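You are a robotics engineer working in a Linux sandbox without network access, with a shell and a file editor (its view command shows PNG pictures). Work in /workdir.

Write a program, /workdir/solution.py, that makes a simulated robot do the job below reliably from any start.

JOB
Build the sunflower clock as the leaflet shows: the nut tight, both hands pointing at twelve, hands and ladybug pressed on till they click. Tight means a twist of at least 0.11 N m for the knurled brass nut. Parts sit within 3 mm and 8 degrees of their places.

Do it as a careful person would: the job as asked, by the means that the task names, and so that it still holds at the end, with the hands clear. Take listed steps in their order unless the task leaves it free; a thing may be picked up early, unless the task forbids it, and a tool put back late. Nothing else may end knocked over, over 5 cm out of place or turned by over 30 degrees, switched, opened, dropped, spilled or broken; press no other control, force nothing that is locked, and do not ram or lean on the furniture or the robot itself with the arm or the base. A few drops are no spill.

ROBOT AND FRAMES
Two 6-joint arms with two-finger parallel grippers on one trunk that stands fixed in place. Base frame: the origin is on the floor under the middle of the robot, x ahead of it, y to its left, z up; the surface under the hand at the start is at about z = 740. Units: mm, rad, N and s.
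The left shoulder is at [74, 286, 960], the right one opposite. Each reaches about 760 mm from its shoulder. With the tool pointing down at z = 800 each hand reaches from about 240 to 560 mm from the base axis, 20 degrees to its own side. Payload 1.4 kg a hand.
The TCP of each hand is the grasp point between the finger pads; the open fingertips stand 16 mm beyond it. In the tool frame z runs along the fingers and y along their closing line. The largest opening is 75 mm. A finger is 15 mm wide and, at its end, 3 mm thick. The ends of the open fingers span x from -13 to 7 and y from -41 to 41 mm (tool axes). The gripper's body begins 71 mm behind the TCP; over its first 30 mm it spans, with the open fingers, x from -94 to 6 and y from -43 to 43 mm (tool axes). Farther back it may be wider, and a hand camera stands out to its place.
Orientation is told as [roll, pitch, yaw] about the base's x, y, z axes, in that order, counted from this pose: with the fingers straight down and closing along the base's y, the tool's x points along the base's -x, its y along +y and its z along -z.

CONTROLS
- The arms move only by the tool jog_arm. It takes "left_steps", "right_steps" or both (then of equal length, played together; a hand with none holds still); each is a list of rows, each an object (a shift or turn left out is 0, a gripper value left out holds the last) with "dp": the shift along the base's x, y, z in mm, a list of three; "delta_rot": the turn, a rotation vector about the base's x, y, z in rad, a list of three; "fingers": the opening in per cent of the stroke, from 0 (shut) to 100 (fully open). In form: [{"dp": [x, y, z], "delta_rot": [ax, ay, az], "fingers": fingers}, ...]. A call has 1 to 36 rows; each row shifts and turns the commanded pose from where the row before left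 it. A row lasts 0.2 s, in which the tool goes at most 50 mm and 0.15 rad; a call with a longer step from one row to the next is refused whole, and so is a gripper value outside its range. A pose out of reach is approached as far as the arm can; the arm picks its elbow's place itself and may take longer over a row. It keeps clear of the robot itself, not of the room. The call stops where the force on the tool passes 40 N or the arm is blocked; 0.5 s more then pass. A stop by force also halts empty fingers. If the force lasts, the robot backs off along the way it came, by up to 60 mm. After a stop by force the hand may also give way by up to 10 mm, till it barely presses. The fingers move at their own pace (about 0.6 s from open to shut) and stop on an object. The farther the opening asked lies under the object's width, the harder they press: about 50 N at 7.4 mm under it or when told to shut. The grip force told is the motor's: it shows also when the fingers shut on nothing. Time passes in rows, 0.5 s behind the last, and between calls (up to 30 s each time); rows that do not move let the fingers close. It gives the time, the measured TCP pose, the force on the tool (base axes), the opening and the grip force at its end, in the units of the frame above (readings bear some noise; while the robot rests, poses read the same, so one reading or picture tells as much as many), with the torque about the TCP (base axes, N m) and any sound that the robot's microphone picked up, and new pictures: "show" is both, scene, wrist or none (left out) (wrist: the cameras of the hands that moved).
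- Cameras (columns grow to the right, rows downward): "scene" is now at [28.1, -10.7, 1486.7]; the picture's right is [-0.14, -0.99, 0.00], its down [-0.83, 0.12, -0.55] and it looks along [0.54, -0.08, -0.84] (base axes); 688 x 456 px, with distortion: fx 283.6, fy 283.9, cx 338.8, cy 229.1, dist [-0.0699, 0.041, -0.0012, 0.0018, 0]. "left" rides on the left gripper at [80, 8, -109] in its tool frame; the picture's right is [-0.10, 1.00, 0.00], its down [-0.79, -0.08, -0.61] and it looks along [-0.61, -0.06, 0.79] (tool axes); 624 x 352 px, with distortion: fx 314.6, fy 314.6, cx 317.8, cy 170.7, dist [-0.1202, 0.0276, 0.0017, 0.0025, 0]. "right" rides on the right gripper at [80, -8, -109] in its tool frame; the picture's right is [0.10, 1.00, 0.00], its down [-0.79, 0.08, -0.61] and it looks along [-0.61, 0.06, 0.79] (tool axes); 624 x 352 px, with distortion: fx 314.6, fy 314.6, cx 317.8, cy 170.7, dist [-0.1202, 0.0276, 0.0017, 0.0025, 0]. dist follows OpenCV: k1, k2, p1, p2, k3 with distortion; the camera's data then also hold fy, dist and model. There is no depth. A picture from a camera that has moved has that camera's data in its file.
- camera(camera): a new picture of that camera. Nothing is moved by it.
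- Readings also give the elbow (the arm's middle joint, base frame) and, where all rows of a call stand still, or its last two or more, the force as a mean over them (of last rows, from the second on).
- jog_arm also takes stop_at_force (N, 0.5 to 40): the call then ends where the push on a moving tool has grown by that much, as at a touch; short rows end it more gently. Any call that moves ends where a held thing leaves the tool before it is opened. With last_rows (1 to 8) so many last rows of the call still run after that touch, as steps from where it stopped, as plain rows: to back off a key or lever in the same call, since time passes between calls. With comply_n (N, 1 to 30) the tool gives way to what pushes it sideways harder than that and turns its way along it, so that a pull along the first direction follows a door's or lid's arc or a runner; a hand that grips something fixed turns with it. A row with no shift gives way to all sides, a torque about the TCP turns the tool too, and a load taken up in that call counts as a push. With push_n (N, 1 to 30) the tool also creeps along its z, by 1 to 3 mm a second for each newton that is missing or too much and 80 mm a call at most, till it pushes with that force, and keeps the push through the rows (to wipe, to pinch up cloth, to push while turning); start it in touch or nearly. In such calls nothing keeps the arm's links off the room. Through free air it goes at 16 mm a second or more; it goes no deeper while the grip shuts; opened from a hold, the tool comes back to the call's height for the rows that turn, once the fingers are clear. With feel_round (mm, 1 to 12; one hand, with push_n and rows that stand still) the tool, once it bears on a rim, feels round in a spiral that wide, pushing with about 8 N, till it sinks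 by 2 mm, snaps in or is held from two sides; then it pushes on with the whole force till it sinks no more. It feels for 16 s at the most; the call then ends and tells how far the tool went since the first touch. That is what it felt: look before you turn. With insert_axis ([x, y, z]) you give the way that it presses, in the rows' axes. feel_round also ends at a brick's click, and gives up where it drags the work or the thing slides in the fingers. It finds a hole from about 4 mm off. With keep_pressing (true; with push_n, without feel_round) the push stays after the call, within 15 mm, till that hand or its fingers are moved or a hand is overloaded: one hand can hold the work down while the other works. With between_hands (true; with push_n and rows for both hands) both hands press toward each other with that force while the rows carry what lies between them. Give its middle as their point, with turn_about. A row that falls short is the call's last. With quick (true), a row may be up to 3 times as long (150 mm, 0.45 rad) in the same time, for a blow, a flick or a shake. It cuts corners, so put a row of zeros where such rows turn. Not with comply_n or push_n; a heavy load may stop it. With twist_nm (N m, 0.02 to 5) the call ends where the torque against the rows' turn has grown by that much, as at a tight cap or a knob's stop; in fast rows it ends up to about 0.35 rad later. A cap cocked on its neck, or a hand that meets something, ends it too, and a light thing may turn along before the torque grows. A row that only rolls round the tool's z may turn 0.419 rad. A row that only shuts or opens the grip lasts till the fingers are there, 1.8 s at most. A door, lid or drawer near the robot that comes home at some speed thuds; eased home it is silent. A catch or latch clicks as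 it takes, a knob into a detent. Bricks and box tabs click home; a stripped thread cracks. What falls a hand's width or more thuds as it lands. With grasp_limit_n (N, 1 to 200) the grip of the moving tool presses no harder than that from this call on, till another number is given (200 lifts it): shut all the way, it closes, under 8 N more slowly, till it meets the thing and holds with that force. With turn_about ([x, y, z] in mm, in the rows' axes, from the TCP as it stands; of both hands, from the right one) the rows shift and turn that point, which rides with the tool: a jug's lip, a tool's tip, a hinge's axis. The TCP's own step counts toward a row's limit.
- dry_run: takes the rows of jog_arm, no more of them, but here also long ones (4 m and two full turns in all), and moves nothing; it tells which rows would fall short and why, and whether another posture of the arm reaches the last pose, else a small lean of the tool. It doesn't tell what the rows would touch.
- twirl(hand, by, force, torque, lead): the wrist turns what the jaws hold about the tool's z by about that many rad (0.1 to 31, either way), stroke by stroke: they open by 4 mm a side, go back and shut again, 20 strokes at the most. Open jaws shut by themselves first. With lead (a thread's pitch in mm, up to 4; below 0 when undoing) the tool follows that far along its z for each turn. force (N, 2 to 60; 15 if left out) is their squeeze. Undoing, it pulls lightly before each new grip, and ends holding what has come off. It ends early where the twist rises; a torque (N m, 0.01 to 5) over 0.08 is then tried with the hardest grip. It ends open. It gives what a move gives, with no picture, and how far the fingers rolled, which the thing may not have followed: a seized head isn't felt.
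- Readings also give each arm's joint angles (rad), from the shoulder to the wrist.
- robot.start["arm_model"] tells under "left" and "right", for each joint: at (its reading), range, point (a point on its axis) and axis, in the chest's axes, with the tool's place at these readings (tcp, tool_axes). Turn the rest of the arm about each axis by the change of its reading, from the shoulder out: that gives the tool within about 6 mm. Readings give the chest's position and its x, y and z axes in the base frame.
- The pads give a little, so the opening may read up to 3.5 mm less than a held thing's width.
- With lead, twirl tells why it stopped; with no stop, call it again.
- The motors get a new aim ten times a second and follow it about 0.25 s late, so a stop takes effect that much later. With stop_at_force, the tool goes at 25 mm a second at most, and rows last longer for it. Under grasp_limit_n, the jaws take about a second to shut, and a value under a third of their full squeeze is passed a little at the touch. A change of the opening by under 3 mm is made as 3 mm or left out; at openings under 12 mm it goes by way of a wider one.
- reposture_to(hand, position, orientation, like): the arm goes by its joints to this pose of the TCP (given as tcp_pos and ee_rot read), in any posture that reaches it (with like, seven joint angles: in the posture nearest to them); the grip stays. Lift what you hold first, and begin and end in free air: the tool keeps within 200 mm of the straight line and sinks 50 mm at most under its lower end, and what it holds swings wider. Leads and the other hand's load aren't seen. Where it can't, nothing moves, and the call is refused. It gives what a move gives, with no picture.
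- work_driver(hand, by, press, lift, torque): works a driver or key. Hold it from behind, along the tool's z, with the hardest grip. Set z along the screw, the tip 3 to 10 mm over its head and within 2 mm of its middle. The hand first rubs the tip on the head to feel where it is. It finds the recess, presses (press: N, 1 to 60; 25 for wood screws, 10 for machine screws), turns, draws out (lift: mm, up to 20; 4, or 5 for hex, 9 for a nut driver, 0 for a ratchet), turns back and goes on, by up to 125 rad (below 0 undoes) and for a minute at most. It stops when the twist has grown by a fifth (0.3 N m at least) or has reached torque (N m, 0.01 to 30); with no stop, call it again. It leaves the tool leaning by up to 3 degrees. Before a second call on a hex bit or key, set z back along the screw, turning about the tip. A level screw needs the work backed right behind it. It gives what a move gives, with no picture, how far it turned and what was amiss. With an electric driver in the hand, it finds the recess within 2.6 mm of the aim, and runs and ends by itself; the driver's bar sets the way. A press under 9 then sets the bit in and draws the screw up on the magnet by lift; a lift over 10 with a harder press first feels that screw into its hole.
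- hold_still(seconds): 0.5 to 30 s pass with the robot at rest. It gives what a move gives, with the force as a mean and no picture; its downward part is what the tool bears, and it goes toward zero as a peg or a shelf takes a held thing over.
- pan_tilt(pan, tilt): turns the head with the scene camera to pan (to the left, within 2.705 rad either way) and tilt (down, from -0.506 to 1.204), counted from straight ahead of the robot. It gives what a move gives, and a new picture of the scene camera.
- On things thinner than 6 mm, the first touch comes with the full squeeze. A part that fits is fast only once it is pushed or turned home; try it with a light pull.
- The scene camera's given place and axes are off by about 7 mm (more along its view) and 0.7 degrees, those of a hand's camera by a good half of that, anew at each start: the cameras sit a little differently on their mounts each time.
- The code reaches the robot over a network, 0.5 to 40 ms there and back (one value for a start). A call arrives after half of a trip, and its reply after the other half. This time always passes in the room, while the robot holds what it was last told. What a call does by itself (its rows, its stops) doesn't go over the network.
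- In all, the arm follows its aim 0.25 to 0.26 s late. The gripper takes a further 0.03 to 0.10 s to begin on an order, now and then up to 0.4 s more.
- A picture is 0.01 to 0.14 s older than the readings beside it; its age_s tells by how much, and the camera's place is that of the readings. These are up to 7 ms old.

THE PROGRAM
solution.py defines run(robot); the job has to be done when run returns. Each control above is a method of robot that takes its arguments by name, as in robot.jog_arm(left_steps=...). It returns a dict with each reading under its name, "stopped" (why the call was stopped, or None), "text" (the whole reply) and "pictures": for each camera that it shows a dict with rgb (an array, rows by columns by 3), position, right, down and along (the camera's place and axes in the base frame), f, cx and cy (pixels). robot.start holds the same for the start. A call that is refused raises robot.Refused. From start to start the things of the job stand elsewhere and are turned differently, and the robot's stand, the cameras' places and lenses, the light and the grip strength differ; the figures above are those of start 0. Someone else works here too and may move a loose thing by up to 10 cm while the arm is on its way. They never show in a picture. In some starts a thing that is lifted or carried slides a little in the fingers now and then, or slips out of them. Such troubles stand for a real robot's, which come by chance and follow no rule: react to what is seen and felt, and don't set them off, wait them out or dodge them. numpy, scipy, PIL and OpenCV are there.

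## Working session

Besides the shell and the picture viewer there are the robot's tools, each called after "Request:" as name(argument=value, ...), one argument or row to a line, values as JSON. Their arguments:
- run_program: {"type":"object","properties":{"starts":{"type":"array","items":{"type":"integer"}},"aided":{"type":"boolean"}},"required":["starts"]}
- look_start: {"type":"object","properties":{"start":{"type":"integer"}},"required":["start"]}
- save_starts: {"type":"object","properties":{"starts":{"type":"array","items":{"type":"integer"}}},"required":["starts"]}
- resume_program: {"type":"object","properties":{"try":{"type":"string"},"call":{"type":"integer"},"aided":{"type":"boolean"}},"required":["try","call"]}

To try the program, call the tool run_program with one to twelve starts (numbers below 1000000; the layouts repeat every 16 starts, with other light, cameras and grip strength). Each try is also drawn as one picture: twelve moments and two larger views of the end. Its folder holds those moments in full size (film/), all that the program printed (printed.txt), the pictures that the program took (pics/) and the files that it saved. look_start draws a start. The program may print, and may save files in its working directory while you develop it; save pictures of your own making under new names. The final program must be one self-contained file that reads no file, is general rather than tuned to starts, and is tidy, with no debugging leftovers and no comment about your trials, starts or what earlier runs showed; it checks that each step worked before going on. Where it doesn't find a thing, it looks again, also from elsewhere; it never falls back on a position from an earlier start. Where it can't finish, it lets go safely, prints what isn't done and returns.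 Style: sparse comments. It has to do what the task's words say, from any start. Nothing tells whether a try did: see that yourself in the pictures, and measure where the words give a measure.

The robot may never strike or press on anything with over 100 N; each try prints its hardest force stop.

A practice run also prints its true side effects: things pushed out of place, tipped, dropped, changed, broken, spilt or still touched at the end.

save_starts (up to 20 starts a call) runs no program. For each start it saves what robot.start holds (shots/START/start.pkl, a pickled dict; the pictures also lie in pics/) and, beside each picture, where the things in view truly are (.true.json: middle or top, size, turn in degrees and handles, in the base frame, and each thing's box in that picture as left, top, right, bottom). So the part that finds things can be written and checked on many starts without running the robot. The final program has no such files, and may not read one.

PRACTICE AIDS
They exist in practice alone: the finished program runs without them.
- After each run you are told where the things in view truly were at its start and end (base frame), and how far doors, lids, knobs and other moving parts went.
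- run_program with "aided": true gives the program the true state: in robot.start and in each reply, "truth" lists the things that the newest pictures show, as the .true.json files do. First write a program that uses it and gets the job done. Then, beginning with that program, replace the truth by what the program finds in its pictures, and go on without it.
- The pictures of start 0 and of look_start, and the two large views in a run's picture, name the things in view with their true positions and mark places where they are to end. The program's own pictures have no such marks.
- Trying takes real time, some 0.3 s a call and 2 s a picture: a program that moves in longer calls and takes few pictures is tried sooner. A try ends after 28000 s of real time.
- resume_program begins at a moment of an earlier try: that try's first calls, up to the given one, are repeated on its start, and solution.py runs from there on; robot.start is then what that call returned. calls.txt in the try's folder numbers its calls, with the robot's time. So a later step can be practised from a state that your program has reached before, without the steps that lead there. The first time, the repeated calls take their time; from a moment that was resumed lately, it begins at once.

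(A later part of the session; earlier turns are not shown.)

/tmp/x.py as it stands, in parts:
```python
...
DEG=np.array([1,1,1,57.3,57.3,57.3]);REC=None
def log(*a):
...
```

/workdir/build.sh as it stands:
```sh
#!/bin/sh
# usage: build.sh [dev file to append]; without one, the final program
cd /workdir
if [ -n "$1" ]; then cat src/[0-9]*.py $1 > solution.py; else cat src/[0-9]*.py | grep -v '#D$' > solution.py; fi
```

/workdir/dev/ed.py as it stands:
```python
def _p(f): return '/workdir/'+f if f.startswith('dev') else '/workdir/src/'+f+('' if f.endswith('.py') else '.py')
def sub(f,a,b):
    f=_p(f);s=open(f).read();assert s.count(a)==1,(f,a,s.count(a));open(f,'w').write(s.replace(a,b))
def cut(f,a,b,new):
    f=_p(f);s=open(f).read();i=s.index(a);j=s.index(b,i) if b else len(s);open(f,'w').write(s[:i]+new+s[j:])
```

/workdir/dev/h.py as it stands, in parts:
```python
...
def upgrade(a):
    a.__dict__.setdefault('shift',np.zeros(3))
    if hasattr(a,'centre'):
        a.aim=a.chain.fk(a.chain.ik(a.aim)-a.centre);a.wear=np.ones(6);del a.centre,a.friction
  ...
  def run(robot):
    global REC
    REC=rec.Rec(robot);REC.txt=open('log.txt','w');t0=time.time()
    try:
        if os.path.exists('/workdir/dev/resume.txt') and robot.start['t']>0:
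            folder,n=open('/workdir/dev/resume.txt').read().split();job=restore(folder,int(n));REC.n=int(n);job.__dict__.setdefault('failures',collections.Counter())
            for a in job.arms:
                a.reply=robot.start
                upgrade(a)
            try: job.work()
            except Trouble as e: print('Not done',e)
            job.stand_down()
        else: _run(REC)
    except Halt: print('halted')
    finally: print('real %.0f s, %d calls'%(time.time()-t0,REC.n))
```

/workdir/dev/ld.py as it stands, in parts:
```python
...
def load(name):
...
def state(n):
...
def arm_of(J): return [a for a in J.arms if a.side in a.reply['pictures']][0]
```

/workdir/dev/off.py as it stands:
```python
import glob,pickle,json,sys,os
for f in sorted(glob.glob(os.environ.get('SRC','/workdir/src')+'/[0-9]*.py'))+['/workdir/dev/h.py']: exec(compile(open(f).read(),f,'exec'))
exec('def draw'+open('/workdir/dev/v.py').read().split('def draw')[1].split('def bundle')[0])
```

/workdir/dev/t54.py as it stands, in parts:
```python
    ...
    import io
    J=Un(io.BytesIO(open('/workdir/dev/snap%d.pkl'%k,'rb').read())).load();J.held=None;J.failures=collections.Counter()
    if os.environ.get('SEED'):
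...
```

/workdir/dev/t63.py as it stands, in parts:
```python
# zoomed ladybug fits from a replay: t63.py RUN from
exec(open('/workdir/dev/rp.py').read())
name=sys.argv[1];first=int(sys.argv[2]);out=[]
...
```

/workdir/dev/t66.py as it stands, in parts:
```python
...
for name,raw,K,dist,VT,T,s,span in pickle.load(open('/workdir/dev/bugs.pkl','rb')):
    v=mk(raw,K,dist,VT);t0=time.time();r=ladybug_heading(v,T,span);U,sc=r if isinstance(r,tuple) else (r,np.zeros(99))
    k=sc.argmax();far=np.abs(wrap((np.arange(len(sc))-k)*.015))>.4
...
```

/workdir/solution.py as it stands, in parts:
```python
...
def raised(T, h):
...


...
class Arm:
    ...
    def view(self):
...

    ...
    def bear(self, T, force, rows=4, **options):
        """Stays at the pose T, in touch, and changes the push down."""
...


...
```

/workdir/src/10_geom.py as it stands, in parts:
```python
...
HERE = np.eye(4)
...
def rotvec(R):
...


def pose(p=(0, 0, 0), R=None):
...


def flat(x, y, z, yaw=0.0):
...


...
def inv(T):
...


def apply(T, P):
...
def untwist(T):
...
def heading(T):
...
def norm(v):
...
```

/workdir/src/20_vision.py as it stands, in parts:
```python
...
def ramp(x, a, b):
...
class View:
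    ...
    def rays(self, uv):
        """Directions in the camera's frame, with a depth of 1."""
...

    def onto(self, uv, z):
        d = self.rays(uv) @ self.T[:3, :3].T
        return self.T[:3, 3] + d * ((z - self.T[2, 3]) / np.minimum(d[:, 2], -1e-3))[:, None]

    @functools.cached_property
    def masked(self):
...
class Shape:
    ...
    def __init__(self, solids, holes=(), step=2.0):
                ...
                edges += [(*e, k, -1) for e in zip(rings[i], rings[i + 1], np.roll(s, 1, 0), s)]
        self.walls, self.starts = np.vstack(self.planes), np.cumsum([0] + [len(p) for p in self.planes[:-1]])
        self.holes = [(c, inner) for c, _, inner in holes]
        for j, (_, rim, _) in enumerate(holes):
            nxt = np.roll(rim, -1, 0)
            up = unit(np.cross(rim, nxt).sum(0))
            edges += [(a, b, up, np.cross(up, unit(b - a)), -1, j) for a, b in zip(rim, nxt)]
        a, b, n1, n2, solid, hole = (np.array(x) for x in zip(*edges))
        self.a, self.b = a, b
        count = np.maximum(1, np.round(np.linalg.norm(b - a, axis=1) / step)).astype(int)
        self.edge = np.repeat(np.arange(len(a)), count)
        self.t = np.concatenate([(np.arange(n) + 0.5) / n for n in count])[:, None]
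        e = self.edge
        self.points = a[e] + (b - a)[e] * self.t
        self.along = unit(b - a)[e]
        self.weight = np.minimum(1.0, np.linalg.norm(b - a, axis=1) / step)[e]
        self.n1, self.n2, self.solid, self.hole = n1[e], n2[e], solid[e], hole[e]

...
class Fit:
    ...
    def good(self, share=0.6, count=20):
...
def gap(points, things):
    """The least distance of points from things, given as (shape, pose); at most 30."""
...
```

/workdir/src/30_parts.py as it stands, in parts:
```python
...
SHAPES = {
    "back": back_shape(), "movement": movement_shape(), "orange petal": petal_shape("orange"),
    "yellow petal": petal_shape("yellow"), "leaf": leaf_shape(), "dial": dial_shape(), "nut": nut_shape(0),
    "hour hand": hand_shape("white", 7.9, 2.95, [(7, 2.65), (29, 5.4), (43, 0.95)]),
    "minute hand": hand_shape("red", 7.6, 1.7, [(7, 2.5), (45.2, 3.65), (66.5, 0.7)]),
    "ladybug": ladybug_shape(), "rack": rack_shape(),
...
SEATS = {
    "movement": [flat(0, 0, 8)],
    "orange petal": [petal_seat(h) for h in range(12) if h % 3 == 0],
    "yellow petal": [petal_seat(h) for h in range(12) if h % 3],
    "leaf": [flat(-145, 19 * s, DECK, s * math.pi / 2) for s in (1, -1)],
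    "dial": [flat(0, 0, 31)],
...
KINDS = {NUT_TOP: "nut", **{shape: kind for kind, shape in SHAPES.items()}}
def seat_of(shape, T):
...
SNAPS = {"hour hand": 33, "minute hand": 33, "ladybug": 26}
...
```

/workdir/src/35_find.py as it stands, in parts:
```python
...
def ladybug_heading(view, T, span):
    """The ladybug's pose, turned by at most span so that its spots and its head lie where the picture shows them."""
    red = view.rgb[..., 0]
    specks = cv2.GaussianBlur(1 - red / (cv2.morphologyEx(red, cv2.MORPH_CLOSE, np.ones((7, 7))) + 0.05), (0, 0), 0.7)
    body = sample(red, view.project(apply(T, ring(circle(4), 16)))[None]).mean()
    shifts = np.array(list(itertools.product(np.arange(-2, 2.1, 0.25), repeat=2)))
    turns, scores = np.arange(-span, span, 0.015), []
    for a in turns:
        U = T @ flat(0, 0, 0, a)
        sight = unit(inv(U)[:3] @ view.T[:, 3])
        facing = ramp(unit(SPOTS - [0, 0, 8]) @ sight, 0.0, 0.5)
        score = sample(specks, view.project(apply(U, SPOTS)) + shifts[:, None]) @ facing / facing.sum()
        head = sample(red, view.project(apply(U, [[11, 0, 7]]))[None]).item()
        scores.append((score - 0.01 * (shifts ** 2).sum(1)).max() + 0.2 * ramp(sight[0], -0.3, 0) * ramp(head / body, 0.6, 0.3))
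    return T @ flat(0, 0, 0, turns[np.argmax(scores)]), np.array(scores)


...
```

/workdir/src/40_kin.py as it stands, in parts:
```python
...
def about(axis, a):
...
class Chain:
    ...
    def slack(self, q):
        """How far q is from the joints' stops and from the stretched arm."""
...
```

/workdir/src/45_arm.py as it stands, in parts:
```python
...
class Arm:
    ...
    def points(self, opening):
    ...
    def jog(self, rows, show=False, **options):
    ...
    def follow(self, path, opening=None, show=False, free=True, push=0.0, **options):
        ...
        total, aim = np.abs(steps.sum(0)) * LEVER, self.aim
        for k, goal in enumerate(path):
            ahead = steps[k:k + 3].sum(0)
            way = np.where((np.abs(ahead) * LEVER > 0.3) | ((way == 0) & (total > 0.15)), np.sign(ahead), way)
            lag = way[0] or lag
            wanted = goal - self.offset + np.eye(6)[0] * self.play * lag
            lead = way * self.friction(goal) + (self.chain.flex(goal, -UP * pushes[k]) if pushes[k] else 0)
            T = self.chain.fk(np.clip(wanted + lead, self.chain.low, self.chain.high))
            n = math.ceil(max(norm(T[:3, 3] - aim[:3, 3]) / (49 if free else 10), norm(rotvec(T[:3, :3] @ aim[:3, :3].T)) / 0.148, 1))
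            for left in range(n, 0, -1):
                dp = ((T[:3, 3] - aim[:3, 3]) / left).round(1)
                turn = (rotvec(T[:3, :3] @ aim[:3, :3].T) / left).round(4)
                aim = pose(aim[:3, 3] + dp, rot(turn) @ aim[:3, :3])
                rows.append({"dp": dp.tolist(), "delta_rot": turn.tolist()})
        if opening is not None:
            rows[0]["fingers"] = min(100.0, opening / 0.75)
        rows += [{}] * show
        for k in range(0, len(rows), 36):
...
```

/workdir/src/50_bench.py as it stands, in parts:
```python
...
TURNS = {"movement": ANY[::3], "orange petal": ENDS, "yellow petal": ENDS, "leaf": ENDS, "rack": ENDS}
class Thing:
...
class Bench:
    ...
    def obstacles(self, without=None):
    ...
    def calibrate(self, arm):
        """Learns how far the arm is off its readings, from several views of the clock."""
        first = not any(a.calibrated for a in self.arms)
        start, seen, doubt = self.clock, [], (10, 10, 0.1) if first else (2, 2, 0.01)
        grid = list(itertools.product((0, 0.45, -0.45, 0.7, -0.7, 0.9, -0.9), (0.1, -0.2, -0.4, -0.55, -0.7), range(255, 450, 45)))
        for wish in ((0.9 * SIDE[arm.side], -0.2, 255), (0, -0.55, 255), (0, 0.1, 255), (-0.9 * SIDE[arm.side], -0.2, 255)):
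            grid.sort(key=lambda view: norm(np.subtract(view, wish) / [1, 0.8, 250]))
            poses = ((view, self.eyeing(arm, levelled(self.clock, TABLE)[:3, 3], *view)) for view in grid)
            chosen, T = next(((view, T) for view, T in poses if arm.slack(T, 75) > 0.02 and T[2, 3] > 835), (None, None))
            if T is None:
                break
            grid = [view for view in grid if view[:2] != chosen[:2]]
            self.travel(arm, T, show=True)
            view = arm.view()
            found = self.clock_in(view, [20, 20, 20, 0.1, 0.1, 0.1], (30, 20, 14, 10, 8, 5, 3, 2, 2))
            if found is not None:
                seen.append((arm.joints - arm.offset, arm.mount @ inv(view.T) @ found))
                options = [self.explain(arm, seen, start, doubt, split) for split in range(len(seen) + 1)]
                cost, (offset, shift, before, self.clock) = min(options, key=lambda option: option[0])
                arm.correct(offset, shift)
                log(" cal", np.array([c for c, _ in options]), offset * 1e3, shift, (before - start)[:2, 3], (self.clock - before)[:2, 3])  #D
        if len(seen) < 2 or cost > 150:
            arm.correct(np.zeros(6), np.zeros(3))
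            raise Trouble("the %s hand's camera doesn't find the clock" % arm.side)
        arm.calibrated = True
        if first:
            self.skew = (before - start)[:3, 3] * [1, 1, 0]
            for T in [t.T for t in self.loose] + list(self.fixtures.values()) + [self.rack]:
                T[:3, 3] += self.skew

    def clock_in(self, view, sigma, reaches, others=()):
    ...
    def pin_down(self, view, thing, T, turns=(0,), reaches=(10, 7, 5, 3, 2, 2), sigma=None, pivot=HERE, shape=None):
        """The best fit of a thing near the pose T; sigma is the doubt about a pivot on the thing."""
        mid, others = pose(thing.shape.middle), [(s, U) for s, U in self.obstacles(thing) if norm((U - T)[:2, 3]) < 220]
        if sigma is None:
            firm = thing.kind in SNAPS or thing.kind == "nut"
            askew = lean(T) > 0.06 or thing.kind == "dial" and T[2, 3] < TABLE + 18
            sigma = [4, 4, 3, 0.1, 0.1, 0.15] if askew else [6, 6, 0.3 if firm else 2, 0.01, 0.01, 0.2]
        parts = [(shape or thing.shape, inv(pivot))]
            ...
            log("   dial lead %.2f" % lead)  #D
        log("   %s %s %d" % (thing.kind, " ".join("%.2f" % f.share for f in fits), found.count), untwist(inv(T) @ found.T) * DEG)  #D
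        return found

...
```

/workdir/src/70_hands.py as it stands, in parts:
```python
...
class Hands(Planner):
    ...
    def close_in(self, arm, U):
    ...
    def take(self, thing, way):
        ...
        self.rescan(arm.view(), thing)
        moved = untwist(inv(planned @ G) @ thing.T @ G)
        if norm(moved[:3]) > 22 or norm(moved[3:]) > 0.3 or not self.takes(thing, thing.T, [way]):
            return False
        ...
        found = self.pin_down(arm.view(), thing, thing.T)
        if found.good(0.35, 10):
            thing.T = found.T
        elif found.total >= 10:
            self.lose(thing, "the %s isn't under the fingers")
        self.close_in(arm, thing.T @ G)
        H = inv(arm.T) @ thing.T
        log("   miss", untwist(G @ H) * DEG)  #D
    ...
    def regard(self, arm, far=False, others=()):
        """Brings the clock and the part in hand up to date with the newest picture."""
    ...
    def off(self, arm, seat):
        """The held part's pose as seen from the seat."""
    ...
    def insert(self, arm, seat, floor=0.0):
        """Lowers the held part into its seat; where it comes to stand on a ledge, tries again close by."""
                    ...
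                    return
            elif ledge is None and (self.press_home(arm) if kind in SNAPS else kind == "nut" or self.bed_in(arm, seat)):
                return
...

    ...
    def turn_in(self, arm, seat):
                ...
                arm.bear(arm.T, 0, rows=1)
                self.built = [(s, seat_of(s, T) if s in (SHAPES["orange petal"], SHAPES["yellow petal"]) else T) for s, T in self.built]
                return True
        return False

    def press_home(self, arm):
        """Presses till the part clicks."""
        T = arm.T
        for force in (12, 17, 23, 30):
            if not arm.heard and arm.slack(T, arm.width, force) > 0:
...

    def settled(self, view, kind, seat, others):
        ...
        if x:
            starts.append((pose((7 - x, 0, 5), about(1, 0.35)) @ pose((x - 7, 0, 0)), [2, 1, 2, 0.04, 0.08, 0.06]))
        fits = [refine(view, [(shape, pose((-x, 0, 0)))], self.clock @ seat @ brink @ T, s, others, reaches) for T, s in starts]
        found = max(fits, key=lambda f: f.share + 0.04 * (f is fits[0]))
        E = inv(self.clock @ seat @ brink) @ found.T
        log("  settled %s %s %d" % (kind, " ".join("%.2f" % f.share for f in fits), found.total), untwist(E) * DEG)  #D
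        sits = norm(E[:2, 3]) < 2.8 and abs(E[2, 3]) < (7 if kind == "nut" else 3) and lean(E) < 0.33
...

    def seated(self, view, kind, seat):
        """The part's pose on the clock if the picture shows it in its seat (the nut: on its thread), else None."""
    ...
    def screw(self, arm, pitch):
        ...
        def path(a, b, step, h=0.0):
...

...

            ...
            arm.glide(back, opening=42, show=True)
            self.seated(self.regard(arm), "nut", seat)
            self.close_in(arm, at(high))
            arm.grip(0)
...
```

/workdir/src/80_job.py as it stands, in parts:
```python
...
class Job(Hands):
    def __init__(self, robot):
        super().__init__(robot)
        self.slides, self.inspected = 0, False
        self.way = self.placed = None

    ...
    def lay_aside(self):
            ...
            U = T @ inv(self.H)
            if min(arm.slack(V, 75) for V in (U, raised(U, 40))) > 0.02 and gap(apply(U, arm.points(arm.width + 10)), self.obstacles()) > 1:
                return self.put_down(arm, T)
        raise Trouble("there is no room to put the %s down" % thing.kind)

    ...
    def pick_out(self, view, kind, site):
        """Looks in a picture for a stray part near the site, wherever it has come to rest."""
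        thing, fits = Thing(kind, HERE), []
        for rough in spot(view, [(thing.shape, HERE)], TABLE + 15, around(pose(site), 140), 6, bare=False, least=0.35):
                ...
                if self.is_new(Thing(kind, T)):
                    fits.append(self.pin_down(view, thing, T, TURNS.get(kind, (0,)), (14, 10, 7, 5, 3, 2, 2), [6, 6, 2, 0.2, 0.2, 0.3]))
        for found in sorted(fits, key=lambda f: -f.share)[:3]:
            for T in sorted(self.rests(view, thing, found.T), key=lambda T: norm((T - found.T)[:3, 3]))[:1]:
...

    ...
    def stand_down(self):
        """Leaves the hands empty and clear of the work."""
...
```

View /workdir/view/s.png

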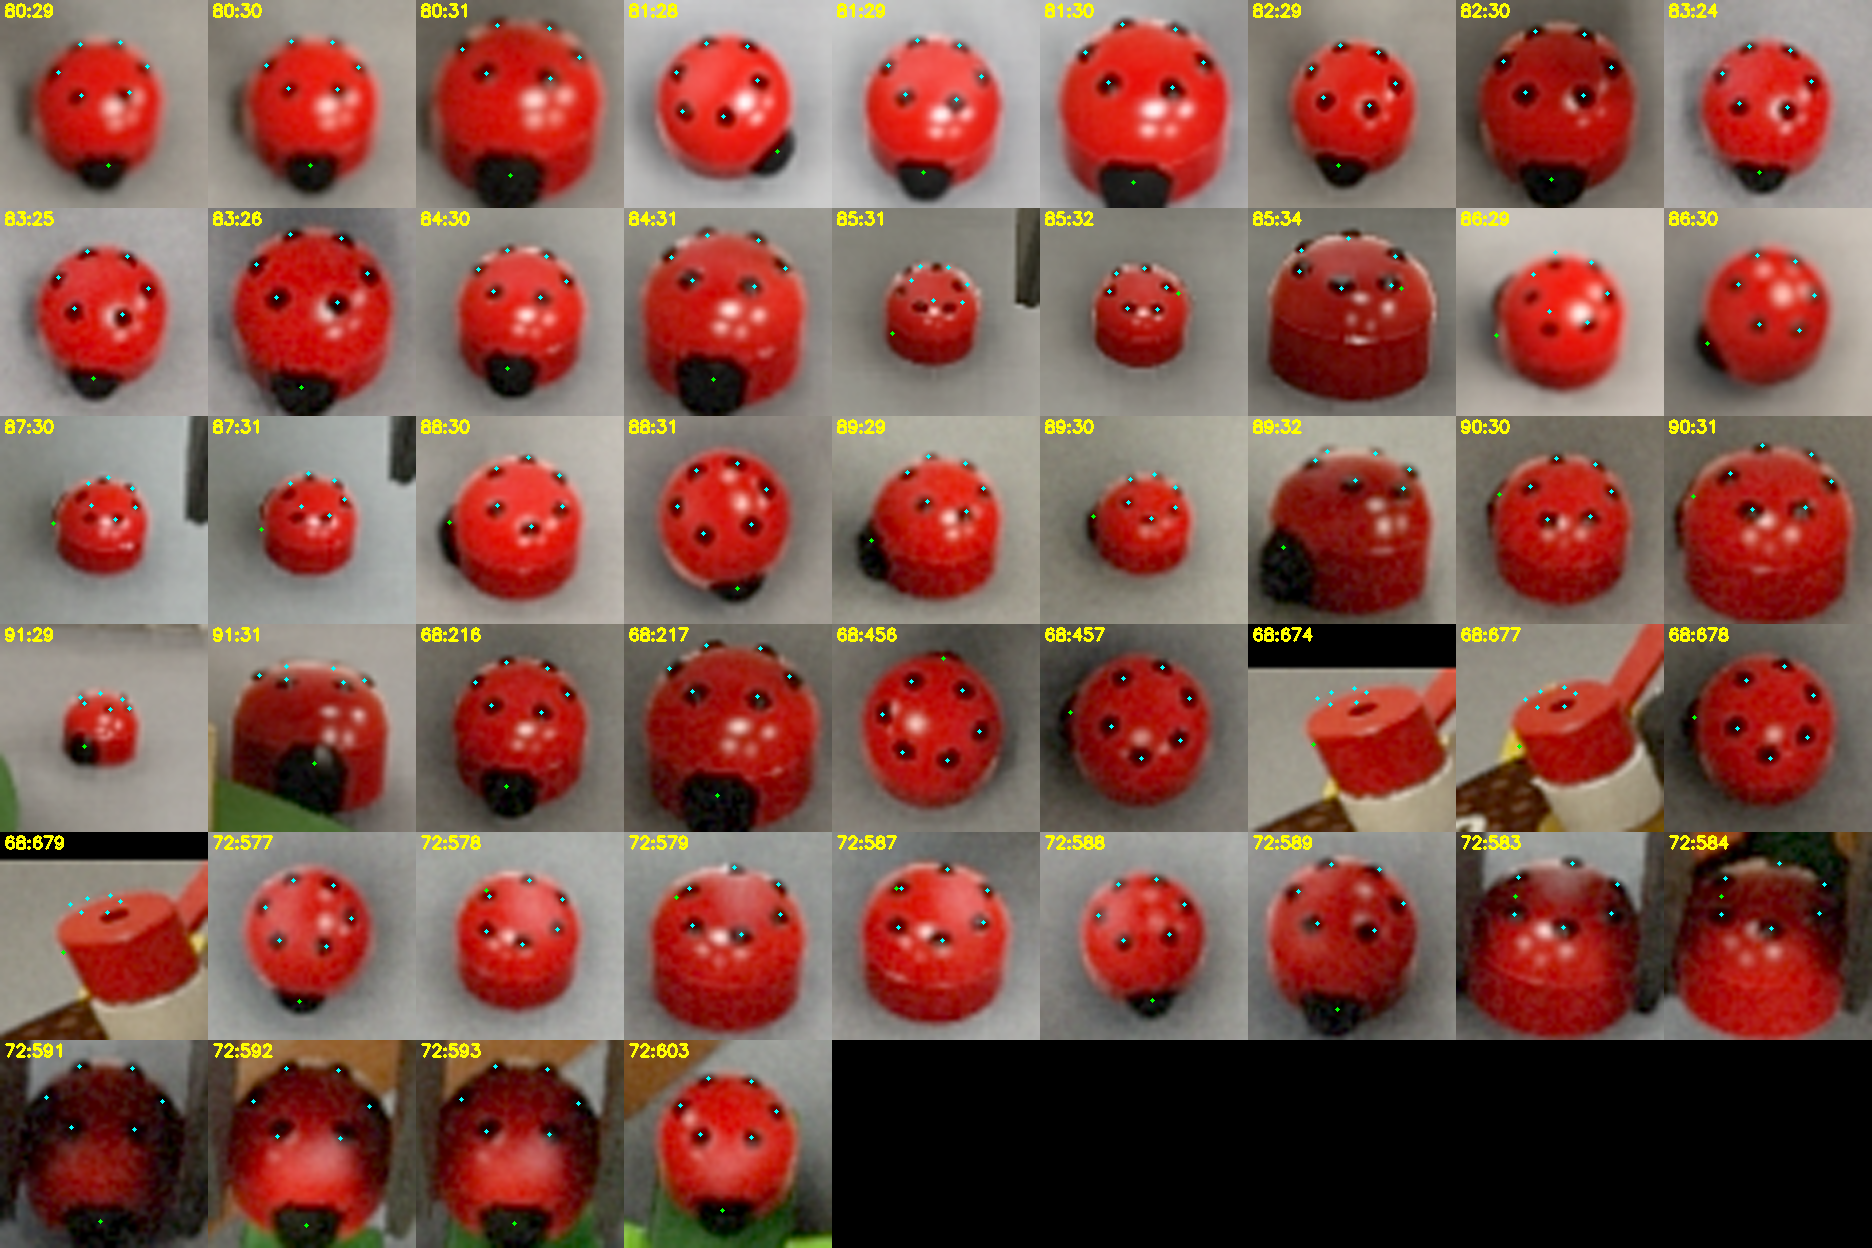

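```bash
cd /workdir && python - <<'EOF'
exec(open('/workdir/dev/ed.py').read())
sub('35_find','''+ 0.2 * ramp(sight[0], -0.3, 0) * ramp(head / body, 0.6, 0.3))''','''+ ramp(sight[0], -0.3, 0) * (0.35 * ramp(head / body, 0.6, 0.3) - 0.15))''')
EOF
sed -i 's/r=ladybug_heading(v,T,span);U,sc=r if isinstance(r,tuple) else (r,np.zeros(99))/U,sc=ladybug_heading(v,T,np.pi);U0=U\n    if span>1: T=refine(v,[(SHAPES["ladybug"],HERE)],U,[6,6,.3,.01,.01,.02],reaches=(4,3,2,2)).T;U,sc=ladybug_heading(v,T,np.pi)/' dev/t66.py && python dev/t66.py
```

```text
80:29 d 216 share 0.66 was 161 now 158.9 score 0.52 lead 0.17 0.45s
80:30 d 213 share 0.65 was 160 now 159.4 score 0.54 lead 0.20 0.44s
80:31 d 163 share 0.57 was 161 now 160.7 score 0.66 lead 0.28 0.45s
81:28 d 209 share 0.85 was 177 now 175.3 score 0.73 lead 0.37 0.44s
81:29 d 208 share 0.93 was 176 now 176.7 score 0.67 lead 0.34 0.44s
81:30 d 162 share 0.81 was 177 now 177.7 score 0.85 lead 0.45 0.44s
82:29 d 223 share 0.75 was 145 now 144.4 score 0.71 lead 0.25 0.44s
82:30 d 176 share 0.80 was 146 now 146.0 score 0.91 lead 0.44 0.44s
83:24 d 215 share 0.92 was 147 now 147.7 score 0.71 lead 0.37 0.44s
83:25 d 214 share 0.92 was 148 now 148.0 score 0.73 lead 0.40 0.45s
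83:26 d 171 share 0.87 was 149 now 147.7 score 0.87 lead 0.49 0.44s
84:30 d 215 share 0.75 was -176 now -177.1 score 0.64 lead 0.26 0.44s
84:31 d 165 share 0.61 was -174 now -174.4 score 0.78 lead 0.34 0.44s
85:31 d 286 share 0.63 was -30 now -30.7 score 0.37 lead 0.09 0.44s
85:32 d 286 share 0.65 was -30 now -30.8 score 0.39 lead 0.09 0.44s
85:34 d 166 share 0.53 was -29 now -30.7 score 0.62 lead 0.09 0.44s
86:29 d 221 share 0.68 was 56 now 56.8 score 0.42 lead 0.01 0.44s
86:30 d 221 share 0.83 was 5 now 4.2 score 0.57 lead 0.18 0.44s
87:30 d 294 share 0.79 was 89 now 90.5 score 0.35 lead 0.06 0.44s
87:31 d 287 share 0.69 was 111 now 107.8 score 0.35 lead 0.04 0.44s
88:30 d 218 share 0.67 was 89 now 89.1 score 0.68 lead 0.27 0.44s
88:31 d 217 share 0.67 was 89 now 88.4 score 0.73 lead 0.42 0.44s
89:29 d 217 share 0.82 was 92 now 91.4 score 0.66 lead 0.24 0.44s
89:30 d 285 share 0.61 was 94 now 94.0 score 0.45 lead 0.12 0.44s
89:32 d 166 share 0.60 was 89 now 88.8 score 0.77 lead 0.26 0.44s
90:30 d 208 share 0.58 was 96 now 93.5 score 0.51 lead 0.05 0.44s
90:31 d 163 share 0.58 was 95 now 93.8 score 0.62 lead 0.08 0.44s
91:29 d 348 share 0.87 was 164 now 167.7 score 0.36 lead 0.03 0.44s
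91:31 d 173 share 0.61 was 161 now 160.9 score 0.64 lead 0.16 0.44s
68:216 d 205 share 0.75 was -176 now -175.3 score 0.71 lead 0.29 0.44s
68:217 d 157 share 0.49 was -172 now -173.7 score 0.87 lead 0.35 0.44s
68:456 d 205 share 0.80 was 115 now 115.0 score 0.64 lead 0.10 0.44s
68:457 d 205 share 0.64 was 115 now 115.0 score 0.78 lead 0.24 0.44s
68:674 d 422 share 0.23 was 94 now 31.1 score 0.16 lead 0.00 0.44s
68:677 d 393 share 0.32 was -11 now -11.2 score 0.15 lead 0.01 0.44s
68:678 d 205 share 0.68 was 84 now 84.6 score 0.78 lead 0.24 0.44s
68:679 d 415 share 0.36 was 33 now 30.6 score 0.18 lead 0.01 0.44s
72:577 d 224 share 0.64 was 89 now 89.0 score 0.66 lead 0.35 0.44s
72:578 d 224 share 0.70 was 88 now 87.6 score 0.44 lead 0.13 0.44s
72:579 d 174 share 0.54 was 89 now 90.0 score 0.59 lead 0.17 0.44s
72:587 d 187 share 0.76 was 94 now 93.7 score 0.53 lead 0.16 0.44s
72:588 d 226 share 0.78 was 94 now 94.1 score 0.65 lead 0.33 0.44s
72:589 d 180 share 0.46 was 94 now 92.2 score 0.80 lead 0.30 0.44s
72:583 d 160 share 0.68 was 85 now 146.3 score 0.67 lead 0.06 0.21s
72:584 d 160 share 0.65 was 90 now 92.3 score 0.64 lead 0.07 0.21s
72:591 d 164 share 0.22 was 91 now 93.8 score 0.96 lead 0.37 0.21s
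72:592 d 166 share 0.63 was -47 now -45.3 score 0.87 lead 0.37 0.21s
72:593 d 165 share 0.73 was -46 now -46.7 score 0.92 lead 0.41 0.21s
72:603 d 200 share 0.61 was -47 now -47.8 score 0.70 lead 0.34 0.21s
```

```bash
cd /workdir && python - <<'EOF'
exec(open('/workdir/dev/ed.py').read())
sub('35_find','''    return T @ flat(0, 0, 0, turns[np.argmax(scores)]), np.array(scores)''','''    return T @ flat(0, 0, 0, turns[np.argmax(scores)])''')
sub('50_bench','''        log("   %s %s %d" % (thing.kind''','''        elif thing.kind == "ladybug" and found.count:
            found.T = ladybug_heading(view, found.T, 0.45 if thing is self.held else math.pi)
        log("   %s %s %d" % (thing.kind''')
sub('70_hands','''        moved = untwist(inv(planned @ G) @ thing.T @ G)
        if norm(moved[:3]) > 22 or norm(moved[3:]) > 0.3 or not''','''        self.replans += 1
        moved, turn = untwist(inv(planned @ G) @ thing.T @ G), 0.3 * self.replans
        if norm(moved[:3]) > 22 or norm(moved[3:]) > turn or not''')
sub('70_hands','''        if found.good(0.35, 10):
            thing.T = found.T
''','''        if found.good(0.35, 10):
            planned, thing.T = thing.T, found.T
            if abs(heading(inv(planned) @ thing.T)) > turn:
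                return False
''')
sub('70_hands','''        self.close_in(arm, thing.T @ G)
        H = inv''','''        self.replans = 0
        self.close_in(arm, thing.T @ G)
        H = inv''')
sub('80_job','''        self.slides, self.inspected = 0, False''','''        self.slides, self.replans, self.inspected = 0, 0, False''')
sub('70_hands','''self.press_home(arm) if''','''self.press_home(arm, seat) if''')
sub('70_hands','''    def press_home(self, arm):
        """Presses till the part clicks."""
        T = arm.T
''','''    def press_home(self, arm, seat):
        """Presses till the part clicks, if it still points the right way."""
        arm.jog([{}], show=True)
        self.regard(arm)
        log("  poised", untwist(self.off(arm, seat)) * DEG)  #D
        if abs(heading(self.off(arm, seat))) > 0.09 and not arm.heard:
            return False
        T = arm.T
''')
sub('70_hands','''        if x:
            starts.append((pose((7 - x, 0, 5), about(1, 0.35)) @ pose((x - 7, 0, 0)), [2, 1, 2, 0.04, 0.08, 0.06]))
''','''        if x:
            starts.append((pose((7 - x, 0, 5), about(1, 0.35)) @ pose((x - 7, 0, 0)), [2, 1, 2, 0.04, 0.08, 0.06]))
        elif kind in SNAPS:
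            starts += [(flat(0, 0, 0, a), sigma) for a in (0.14, -0.14, 0.28, -0.28)]
''')
sub('70_hands','''        E = inv(self.clock @ seat @ brink) @ found.T
''','''        E = inv(self.clock @ seat @ brink) @ (ladybug_heading(view, found.T, 0.45) if kind == "ladybug" else found.T)
''')
sub('80_job','''    job.stand_down()
''','''    job.stand_down()
    for shape, T in job.built:
        if KINDS[shape] in SNAPS and abs(heading(T)) > math.radians(8):
            print("Not done: the %s is on, but %.0f degrees off twelve." % (KINDS[shape], abs(math.degrees(heading(T)))))
''')
EOF
grep -ah "press \|landed" runs/040_start68/log.txt runs/041_start72/log.txt | grep -a "[a-z]\{4,\} *$\|'" | cut -c1-200 | tail -12; python - <<'EOF'
import sys,glob;sys.path.insert(0,'/workdir/dev');import rec,collections
c=collections.Counter()
for d in ['040_start68','041_start72','040_start66','037_start47','037_start40']:
    for n,t,name,kw,o in rec.load('/workdir/runs/'+d):
        if name!='note' and o.get('heard'): c[d,str(o['heard'])]+=1
print(c)
EOF
head -c 1500 runs/041_start72/calls.txt; ls runs/041_start72/pics | head -5;  ls runs/041_start72/pics | wc -l
```

```text
Counter({('040_start68', 'snap'): 3, ('041_start72', 'snap'): 3, ('037_start47', 'thud'): 1})
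1 4.6 s jog_arm
2 6.5 s jog_arm
3 7.9 s pan_tilt
4 10.1 s jog_arm
5 11.4 s pan_tilt
6 23.0 s jog_arm
7 25.8 s jog_arm
8 28.1 s jog_arm
9 31.1 s jog_arm
10 35.2 s jog_arm
11 40.3 s jog_arm
12 42.6 s jog_arm
13 44.0 s jog_arm
14 45.7 s jog_arm
15 48.5 s jog_arm
16 50.0 s jog_arm
17 51.0 s jog_arm
18 51.7 s jog_arm
19 52.7 s jog_arm
20 53.4 s jog_arm
21 54.5 s jog_arm
22 55.5 s jog_arm
23 57.0 s jog_arm
24 58.2 s jog_arm
25 59.6 s jog_arm
26 64.5 s jog_arm
27 69.2 s jog_arm
28 73.2 s jog_arm
29 76.2 s jog_arm
30 79.4 s jog_arm
31 84.1 s jog_arm
32 86.3 s jog_arm
33 87.7 s jog_arm
34 88.6 s jog_arm
35 89.5 s jog_arm
36 90.7 s jog_arm
37 95.1 s jog_arm
38 96.4 s jog_arm
39 97.6 s jog_arm
40 98.6 s jog_arm
41 99.8 s jog_arm
42 100.5 s jog_arm
43 101.8 s jog_arm
44 103.0 s jog_arm
45 104.5 s jog_arm
46 105.5 s jog_arm
47 106.8 s jog_arm
48 109.1 s jog_arm
49 110.0 s jog_arm
50 111.6 s jog_arm
51 116.6 s jog_arm
52 117.6 s pan_tilt
53 125.8 s pan_tilt
54 130.5 s pan_tilt
55 135.5 s pan_tilt
56 142.3 s jog_arm
57 146.2 s jog_arm
58 148.3 s jog_arm
59 149.8 s jog_arm
60 150.9 s jog_arm
61 152.9 s jog_arm
62 154.4 s jog_arm
63 155.3 s jog_arm
64 156.7 s jog_arm
65 160.9 s jog_arm
66 167.9 s jog_arm
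67 169.8 s jog_arm
68 171.0 s jog_arm
69 171.9 s jog_arm
70 173.1 s jog_arm
71 176.8 s jog_arm
72 178.1 s jog_arm
73 179.0 s jog_arm
74 179.7 s jog_arm
75 180.7 s jog_arm
76 181.4 s jog_arm
77 182.3 s jog_arm
78 183.3 s jog_arm
79 184.2 s jog_arm
80 185.7 s jog_arm
81 186.8 s jog_arm
82 188.1000_left.json
000_left.png
000_right.json
000_right.png
000_scene.json
510
```

```bash
cd /workdir && grep -n "heard" src/* | cut -c1-190; python -m pyflakes --version; python -m flake8 --version; python -m pylint --version
```

```text
src/45_arm.py:29:        self.play, self.lag, self.pushing, self.heard = 0.003, 0.0, 0.0, ""
src/45_arm.py:46:        self.heard += str(reply.get("heard", ""))
src/70_hands.py:187:            arm.heard = ""
src/70_hands.py:189:            log("  landed", ledge, stood, untwist(self.off(arm, seat)) * DEG, arm.reply[arm.side + "_contact_force"], arm.heard)  #D
src/70_hands.py:236:        if abs(heading(self.off(arm, seat))) > 0.09 and not arm.heard:
src/70_hands.py:240:            if not arm.heard and arm.slack(T, arm.width, force) > 0:
src/70_hands.py:242:                log("  press", force, arm.reply[arm.side + "_contact_force"], arm.heard, (arm.T - T)[:3, 3])  #D
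src/70_hands.py:243:        clicked = bool(arm.heard)
src/70_hands.py:337:        log("  twist", np.array(readings) * 100, arm.heard)  #D
python3.13: No module named pyflakes
python3.13: No module named flake8
python3.13: No module named pylint
```

```bash
cd /workdir && python - <<'EOF'
import re
exec(open('/workdir/dev/ed.py').read())
sub('45_arm','''self.play, self.lag, self.pushing, self.heard = 0.003, 0.0, 0.0, ""''','''self.play, self.lag, self.pushing, self.clicked = 0.003, 0.0, 0.0, False''')
sub('45_arm','''self.heard += str(reply.get("heard", ""))''','''self.clicked |= any(sound in str(reply.get("heard")) for sound in ("snap", "click"))''')
sub('70_hands','''arm.heard = ""''','''arm.clicked = False''')
sub('70_hands','''        clicked = bool(arm.heard)
        arm.bear(raised(T, -1.0 * clicked), 0)
        return clicked''','''        arm.bear(raised(T, -1.0 * arm.clicked), 0)
        return arm.clicked''')
s=open('src/70_hands.py').read().replace('arm.heard','arm.clicked');open('src/70_hands.py','w').write(s)
sub('70_hands','''            self.seated(self.regard(arm), "nut", seat)
''','''            self.regard(arm)
            self.seated(arm.view(), "nut", seat)  #D
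''')
EOF
cat > dev/lint.py <<'EOF'
import ast,collections,re
src=open('/workdir/solution.py').read();t=ast.parse(src)
loads=collections.Counter(n.id for n in ast.walk(t) if isinstance(n,ast.Name) and isinstance(n.ctx,ast.Load))
attrs=collections.Counter(n.attr for n in ast.walk(t) if isinstance(n,ast.Attribute) and isinstance(n.ctx,ast.Load))
for n in t.body:
    names=[]
    if isinstance(n,(ast.Import,ast.ImportFrom)): names=[a.asname or a.name for a in n.names]
    elif isinstance(n,(ast.FunctionDef,ast.ClassDef)): names=[n.name]
    elif isinstance(n,ast.Assign): names=[x.id for x in ast.walk(n.targets[0]) if isinstance(x,ast.Name)]
    for x in names:
        if not loads[x]: print('unused global',x)
for n in ast.walk(t):
    if isinstance(n,ast.ClassDef):
        for f in n.body:
            if isinstance(f,ast.FunctionDef) and not attrs[f.name] and f.name!='__init__': print('unused method',f.name)
    if isinstance(n,ast.Attribute) and isinstance(n.ctx,ast.Store) and not attrs[n.attr]: print('unused attr',n.attr,n.lineno)
    if isinstance(n,ast.FunctionDef):
        st={x.id for x in ast.walk(n) if isinstance(x,ast.Name) and isinstance(x.ctx,ast.Store)}|{a.arg for a in n.args.args}
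        ld={x.id for x in ast.walk(n) if isinstance(x,ast.Name) and isinstance(x.ctx,ast.Load)}
        for x in st-ld-{'_','self'}: print('unused local',n.name,x)
import builtins
defined={x.id for x in ast.walk(t) if isinstance(x,ast.Name) and isinstance(x.ctx,ast.Store)}|{x.arg for x in ast.walk(t) if isinstance(x,ast.arg)}|{x.name for x in ast.walk(t) if isinstance(x,(ast.FunctionDef,ast.ClassDef,ast.ExceptHandler))}|{a.asname or a.name for n in t.body if isinstance(n,(ast.Import,ast.ImportFrom)) for a in n.names}|set(dir(builtins))
print('undefined',set(loads)-defined)
print('long',[(i+1,len(l)) for i,l in enumerate(src.split('\n')) if len(l)>130])
EOF
./build.sh && python dev/lint.py; grep -n '"bright"\|"table"' solution.py | cut -c1-150
```

```text
unused method onto
unused attr a 253
unused attr b 253
undefined set()
long [(700, 138), (922, 134), (1188, 131), (1720, 136), (1977, 140), (1995, 136)]
140:    "bright": lambda h, s, v: ramp(s, 0.3, 0.18) * ramp(v, 1.2, 1.4),
141:    "table": lambda h, s, v: ramp(s, 0.3, 0.18) * ramp(v, 0.4, 0.6),
632:        return np.where(known, sample(view.colour({"white": "bright"}.get(colour, colour)), uv), np.float32(0.4))
634:    rest = np.minimum(layer("table") if bare else 1, 1.1 - layer(main.colours[0]))
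```

```bash
cd /workdir && python - <<'EOF'
exec(open('/workdir/dev/ed.py').read())
sub('20_vision','''    def onto(self, uv, z):
        d = self.rays(uv) @ self.T[:3, :3].T
        return self.T[:3, 3] + d * ((z - self.T[2, 3]) / np.minimum(d[:, 2], -1e-3))[:, None]

''','')
sub('20_vision','''        self.a, self.b = a, b
''','''        self.a, self.b = a, b  #D
''')
sub('35_find','''        scores.append((score - 0.01 * (shifts ** 2).sum(1)).max() + ramp(sight[0], -0.3, 0) * (0.35 * ramp(head / body, 0.6, 0.3) - 0.15))''',
'''        head = ramp(sight[0], -0.3, 0) * (0.35 * ramp(head / body, 0.6, 0.3) - 0.15)
        scores.append((score - 0.01 * (shifts ** 2).sum(1)).max() + head)''')
sub('45_arm','''            n = math.ceil(max(norm(T[:3, 3] - aim[:3, 3]) / (49 if free else 10), norm(rotvec(T[:3, :3] @ aim[:3, :3].T)) / 0.148, 1))
''','''            longest = 49 if free else 10
            n = math.ceil(max(norm(T[:3, 3] - aim[:3, 3]) / longest, norm(rotvec(T[:3, :3] @ aim[:3, :3].T)) / 0.148, 1))
''')
sub('50_bench','''        grid = list(itertools.product((0, 0.45, -0.45, 0.7, -0.7, 0.9, -0.9), (0.1, -0.2, -0.4, -0.55, -0.7), range(255, 450, 45)))
''','''        yaws, pitches = (0, 0.45, -0.45, 0.7, -0.7, 0.9, -0.9), (0.1, -0.2, -0.4, -0.55, -0.7)
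        grid = list(itertools.product(yaws, pitches, range(255, 450, 45)))
''')
sub('70_hands','''                self.built = [(s, seat_of(s, T) if s in (SHAPES["orange petal"], SHAPES["yellow petal"]) else T) for s, T in self.built]
''','''                self.built = [(s, seat_of(s, T) if "petal" in KINDS[s] else T) for s, T in self.built]
''')
sub('80_job','''            if min(arm.slack(V, 75) for V in (U, raised(U, 40))) > 0.02 and gap(apply(U, arm.points(arm.width + 10)), self.obstacles()) > 1:
''','''            reached = min(arm.slack(V, 75) for V in (U, raised(U, 40))) > 0.02
            if reached and gap(apply(U, arm.points(arm.width + 10)), self.obstacles()) > 1:
''')
sub('80_job','''                    fits.append(self.pin_down(view, thing, T, TURNS.get(kind, (0,)), (14, 10, 7, 5, 3, 2, 2), [6, 6, 2, 0.2, 0.2, 0.3]))
''','''                    fits.append(self.pin_down(view, thing, T, turns, (14, 10, 7, 5, 3, 2, 2), [6, 6, 2, 0.2, 0.2, 0.3]))
''')
sub('80_job','''        thing, fits = Thing(kind, HERE), []''','''        thing, turns, fits = Thing(kind, HERE), TURNS.get(kind, (0,)), []''')
EOF
./build.sh && python dev/lint.py; ./build.sh dev/h.py; echo 900 > dev/limit.txt
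cat > /tmp/rp.py <<'EOF'
exec(open('/workdir/dev/rp.py').read())
replay('041_start72',60);print('ok',STUB.n)
load('041_start72');J=state(603);arm=arm_of(J)
J.clock=J.clock_in(arm.view(),[4,4,3,.015,.015,.05],(16,12,8,5,3,2,2))
for k in ('ladybug',): print(untwist(J.seated(arm.view(),k,SEATS[k][0]))*DEG)
EOF
V=1 python /tmp/rp.py 2>&1 | tail -8
```

```text
undefined set()
long []
  File "/tmp/rp.py", line 3, in <module>
    load('041_start72');J=state(603);arm=arm_of(J)
                          ~~~~~^^^^^
  File "<string>", line 15, in state
  File "/workdir/src/45_arm.py", line 46, in take
    self.clicked |= any(sound in str(reply.get("heard")) for sound in ("snap", "click"))
    ^^^^^^^^^^^^
AttributeError: 'Arm' object has no attribute 'clicked'
```

```bash
cd /workdir && sed -i "s/    a.__dict__.setdefault('shift',np.zeros(3))/    a.__dict__.setdefault('shift',np.zeros(3));a.__dict__.setdefault('clicked',False)/" dev/h.py && sed -i "s/J.held=None;J.failures=collections.Counter()/J.held=None;J.failures=collections.Counter();J.replans=0/" dev/t54.py && ./build.sh dev/h.py && cat >> /tmp/rp.py <<'EOF'
for k in ('minute hand','hour hand'):
    n=int(sys.argv[1 if k[0]=='m' else 2]);J=state(n);arm=arm_of(J)
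    J.clock=J.clock_in(arm.view(),[4,4,3,.015,.015,.05],(16,12,8,5,3,2,2))
    print(untwist(J.seated(arm.view(),k,SEATS[k][0]))*DEG)
    J.clock=J.clock@flat(0,0,0,.25);print(untwist(J.seated(arm.view(),k,SEATS[k][0]))*DEG)
EOF
grep -a "settled .* hand" runs/041_start72/log.txt; V=1 python /tmp/rp.py $(grep -a "settled minute hand" runs/041_start72/log.txt | head -1 | sed 's/\[\([0-9]*\).*/\1/') $(grep -a "settled hour hand" runs/041_start72/log.txt | head -1 | sed 's/\[\([0-9]*\).*/\1/') 2>&1 | tail -18
```

```text
[542]   settled hour hand 0.74 87 [ 0.2  0.1  0.1 -0.1 -0.5  0.3]
[576]   settled minute hand 0.88 114 [ 0.1  0.2  0.1  0.  -0.2 -0.5]
   movement 0.33 0.34 0.34 0.31 43 [ 4.8 -5.  -0.9  0.1  0.   6.5]
   movement 0.78 0.78 0.94 0.77 122 [ -4.2   0.2  -0.9  -0.1   0.4 171.6]
   movement 0.86 109 [ 1.3  0.4  0.1 -0.2 -0.  -0.1]
DIVERGED at 12
ok 12
   clock 0.62 176 [-0.3  0.7  1.3  0.1  0.1  0.2]
  settled ladybug 0.64 0.64 0.58 0.53 0.51 69 [ 0.2  0.6 -0.  -0.   0.2  2.1]
[-172.     0.    16.    -0.     0.2    2.1]
   clock 0.81 489 [-0.3 -0.2  0.8 -0.3  0.1 -0.1]
  settled minute hand 0.88 0.91 0.87 0.45 0.47 114 [ 0.1  0.1  0.1  0.1 -0.5 -0.5]
[ 0.   0.  65.8  0.1 -0.5 -0.5]
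  settled minute hand 0.40 0.52 0.87 0.54 0.85 96 [  0.1   0.    0.1   0.1  -0.5 -14.8]
[  0.    0.   65.8   0.1  -0.5 -14.8]
   clock 0.77 432 [-0.1 -0.   0.2 -0.1  0.2  0. ]
  settled hour hand 0.74 0.74 0.73 0.38 0.34 86 [ 0.   0.   0.  -0.1 -0.6  0.3]
[ 0.   0.  56.6 -0.1 -0.6  0.3]
  settled hour hand 0.29 0.35 0.65 0.38 0.67 71 [ -0.    0.    0.   -0.2  -0.3 -14.4]
[  0.    0.   56.6  -0.2  -0.3 -14.4]
```

Request:
run_program(
  starts=[105,107],
  aided=true,
)

```text
start 105: the program ran to its end; ended at 1187 s after 620 calls; force stops 0; side effects: none; picture: runs/043_start105/film.png
truly, at the start (base frame, mm): green clock back middle [570.0, -98.0, 758.0], turned 73.0 degrees; black clock movement middle [530.0, -312.0, 772.0], turned -98.0 degrees; orange petal middle [355.0, -25.0, 747.0], turned 11.0 degrees; yellow petal middle [395.0, 380.0, 747.0], turned 114.0 degrees; yellow petal middle [405.0, 159.0, 747.0], turned -3.0 degrees; orange petal middle [447.0, 83.0, 747.0], turned -44.0 degrees; yellow petal middle [571.0, 287.0, 747.0], turned -91.0 degrees; yellow petal middle [458.0, 287.0, 747.0], turned -111.0 degrees; orange petal middle [534.0, 104.0, 747.0], turned 76.0 degrees; yellow petal middle [597.0, 154.0, 747.0], turned 83.0 degrees; yellow petal middle [736.0, 171.0, 747.0], turned 73.0 degrees; orange petal middle [525.0, 189.0, 747.0], turned -7.0 degrees; yellow petal middle [651.0, 310.0, 747.0], turned -82.0 degrees; yellow petal middle [676.0, 80.0, 747.0], turned -68.0 degrees; brown clock dial middle [688.0, -430.0, 771.0], turned -80.0 degrees; green leaf middle [377.0, -304.0, 747.0], turned -56.0 degrees
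truly, at the end (base frame, mm): green clock back middle [494.0, -171.0, 758.0], turned 51.0 degrees; black clock movement middle [456.0, -140.0, 780.0], turned 50.0 degrees; orange petal middle [512.0, -72.0, 763.0], turned 51.0 degrees; yellow petal middle [368.0, -125.0, 763.0], turned 169.0 degrees; yellow petal middle [470.0, -52.0, 763.0], turned 80.0 degrees; orange petal middle [524.0, -197.0, 763.0], turned -39.0 degrees; yellow petal middle [441.0, -228.0, 763.0], turned -100.0 degrees; yellow petal middle [425.0, -57.0, 763.0], turned 110.0 degrees; orange petal middle [399.0, -209.0, 763.0], turned -130.0 degrees; yellow petal middle [372.0, -171.0, 763.0], turned -160.0 degrees; yellow petal middle [543.0, -154.0, 763.0], turned -10.0 degrees; orange petal middle [387.0, -84.0, 763.0], turned 140.0 degrees; yellow petal middle [487.0, -223.0, 763.0], turned -70.0 degrees; yellow petal middle [539.0, -109.0, 763.0], turned 21.0 degrees; brown clock dial middle [455.0, -141.0, 778.0], turned 49.0 degrees; green leaf middle [595.0, -199.0, 762.0], turned 51.0 degrees
real 2990 s, 620 calls

start 107: the program ran to its end; ended at 1216 s after 627 calls; force stops 0; side effects: none; picture: runs/043_start107/film.png
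truly, at the start (base frame, mm): green clock back middle [511.0, -100.0, 758.0], turned -90.0 degrees; black clock movement middle [530.0, -318.0, 772.0], turned -119.0 degrees; orange petal middle [339.0, -115.0, 747.0], turned -91.0 degrees; yellow petal middle [392.0, 124.0, 747.0], turned 175.0 degrees; yellow petal middle [413.0, 295.0, 747.0], turned -174.0 degrees; orange petal middle [490.0, 271.0, 747.0], turned 81.0 degrees; yellow petal middle [415.0, 52.0, 747.0], turned 103.0 degrees; yellow petal middle [576.0, 414.0, 747.0], turned 4.0 degrees; orange petal middle [511.0, 39.0, 747.0], turned 57.0 degrees; yellow petal middle [698.0, 43.0, 747.0], turned 58.0 degrees; yellow petal middle [566.0, 344.0, 747.0], turned -146.0 degrees; orange petal middle [670.0, 240.0, 747.0], turned 156.0 degrees; yellow petal middle [566.0, 169.0, 747.0], turned 57.0 degrees; yellow petal middle [610.0, 49.0, 747.0], turned -113.0 degrees; brown clock dial middle [604.0, -471.0, 771.0], turned -92.0 degrees; green leaf middle [331.0, -219.0, 747.0], turned -68.0 degrees
truly, at the end (base frame, mm): green clock back middle [450.0, -158.0, 758.0], turned -140.0 degrees; black clock movement middle [482.0, -196.0, 780.0], turned -140.0 degrees; orange petal middle [425.0, -128.0, 763.0], turned 130.0 degrees; yellow petal middle [452.0, -280.0, 763.0], turned -110.0 degrees; yellow petal middle [498.0, -283.0, 763.0], turned -80.0 degrees; orange petal middle [539.0, -264.0, 763.0], turned -50.0 degrees; yellow petal middle [512.0, -113.0, 763.0], turned 70.0 degrees; yellow petal middle [394.0, -212.0, 763.0], turned -170.0 degrees; orange petal middle [549.0, -138.0, 763.0], turned 40.0 degrees; yellow petal middle [569.0, -180.0, 763.0], turned 10.0 degrees; yellow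 petal middle [398.0, -166.0, 763.0], turned 160.0 degrees; orange petal middle [414.0, -253.0, 763.0], turned -140.0 degrees; yellow petal middle [565.0, -226.0, 763.0], turned -20.0 degrees; yellow petal middle [465.0, -109.0, 763.0], turned 102.0 degrees; brown clock dial middle [482.0, -196.0, 778.0], turned -140.0 degrees; green leaf middle [355.0, -114.0, 762.0], turned -140.0 degrees
real 3080 s, 627 calls
```

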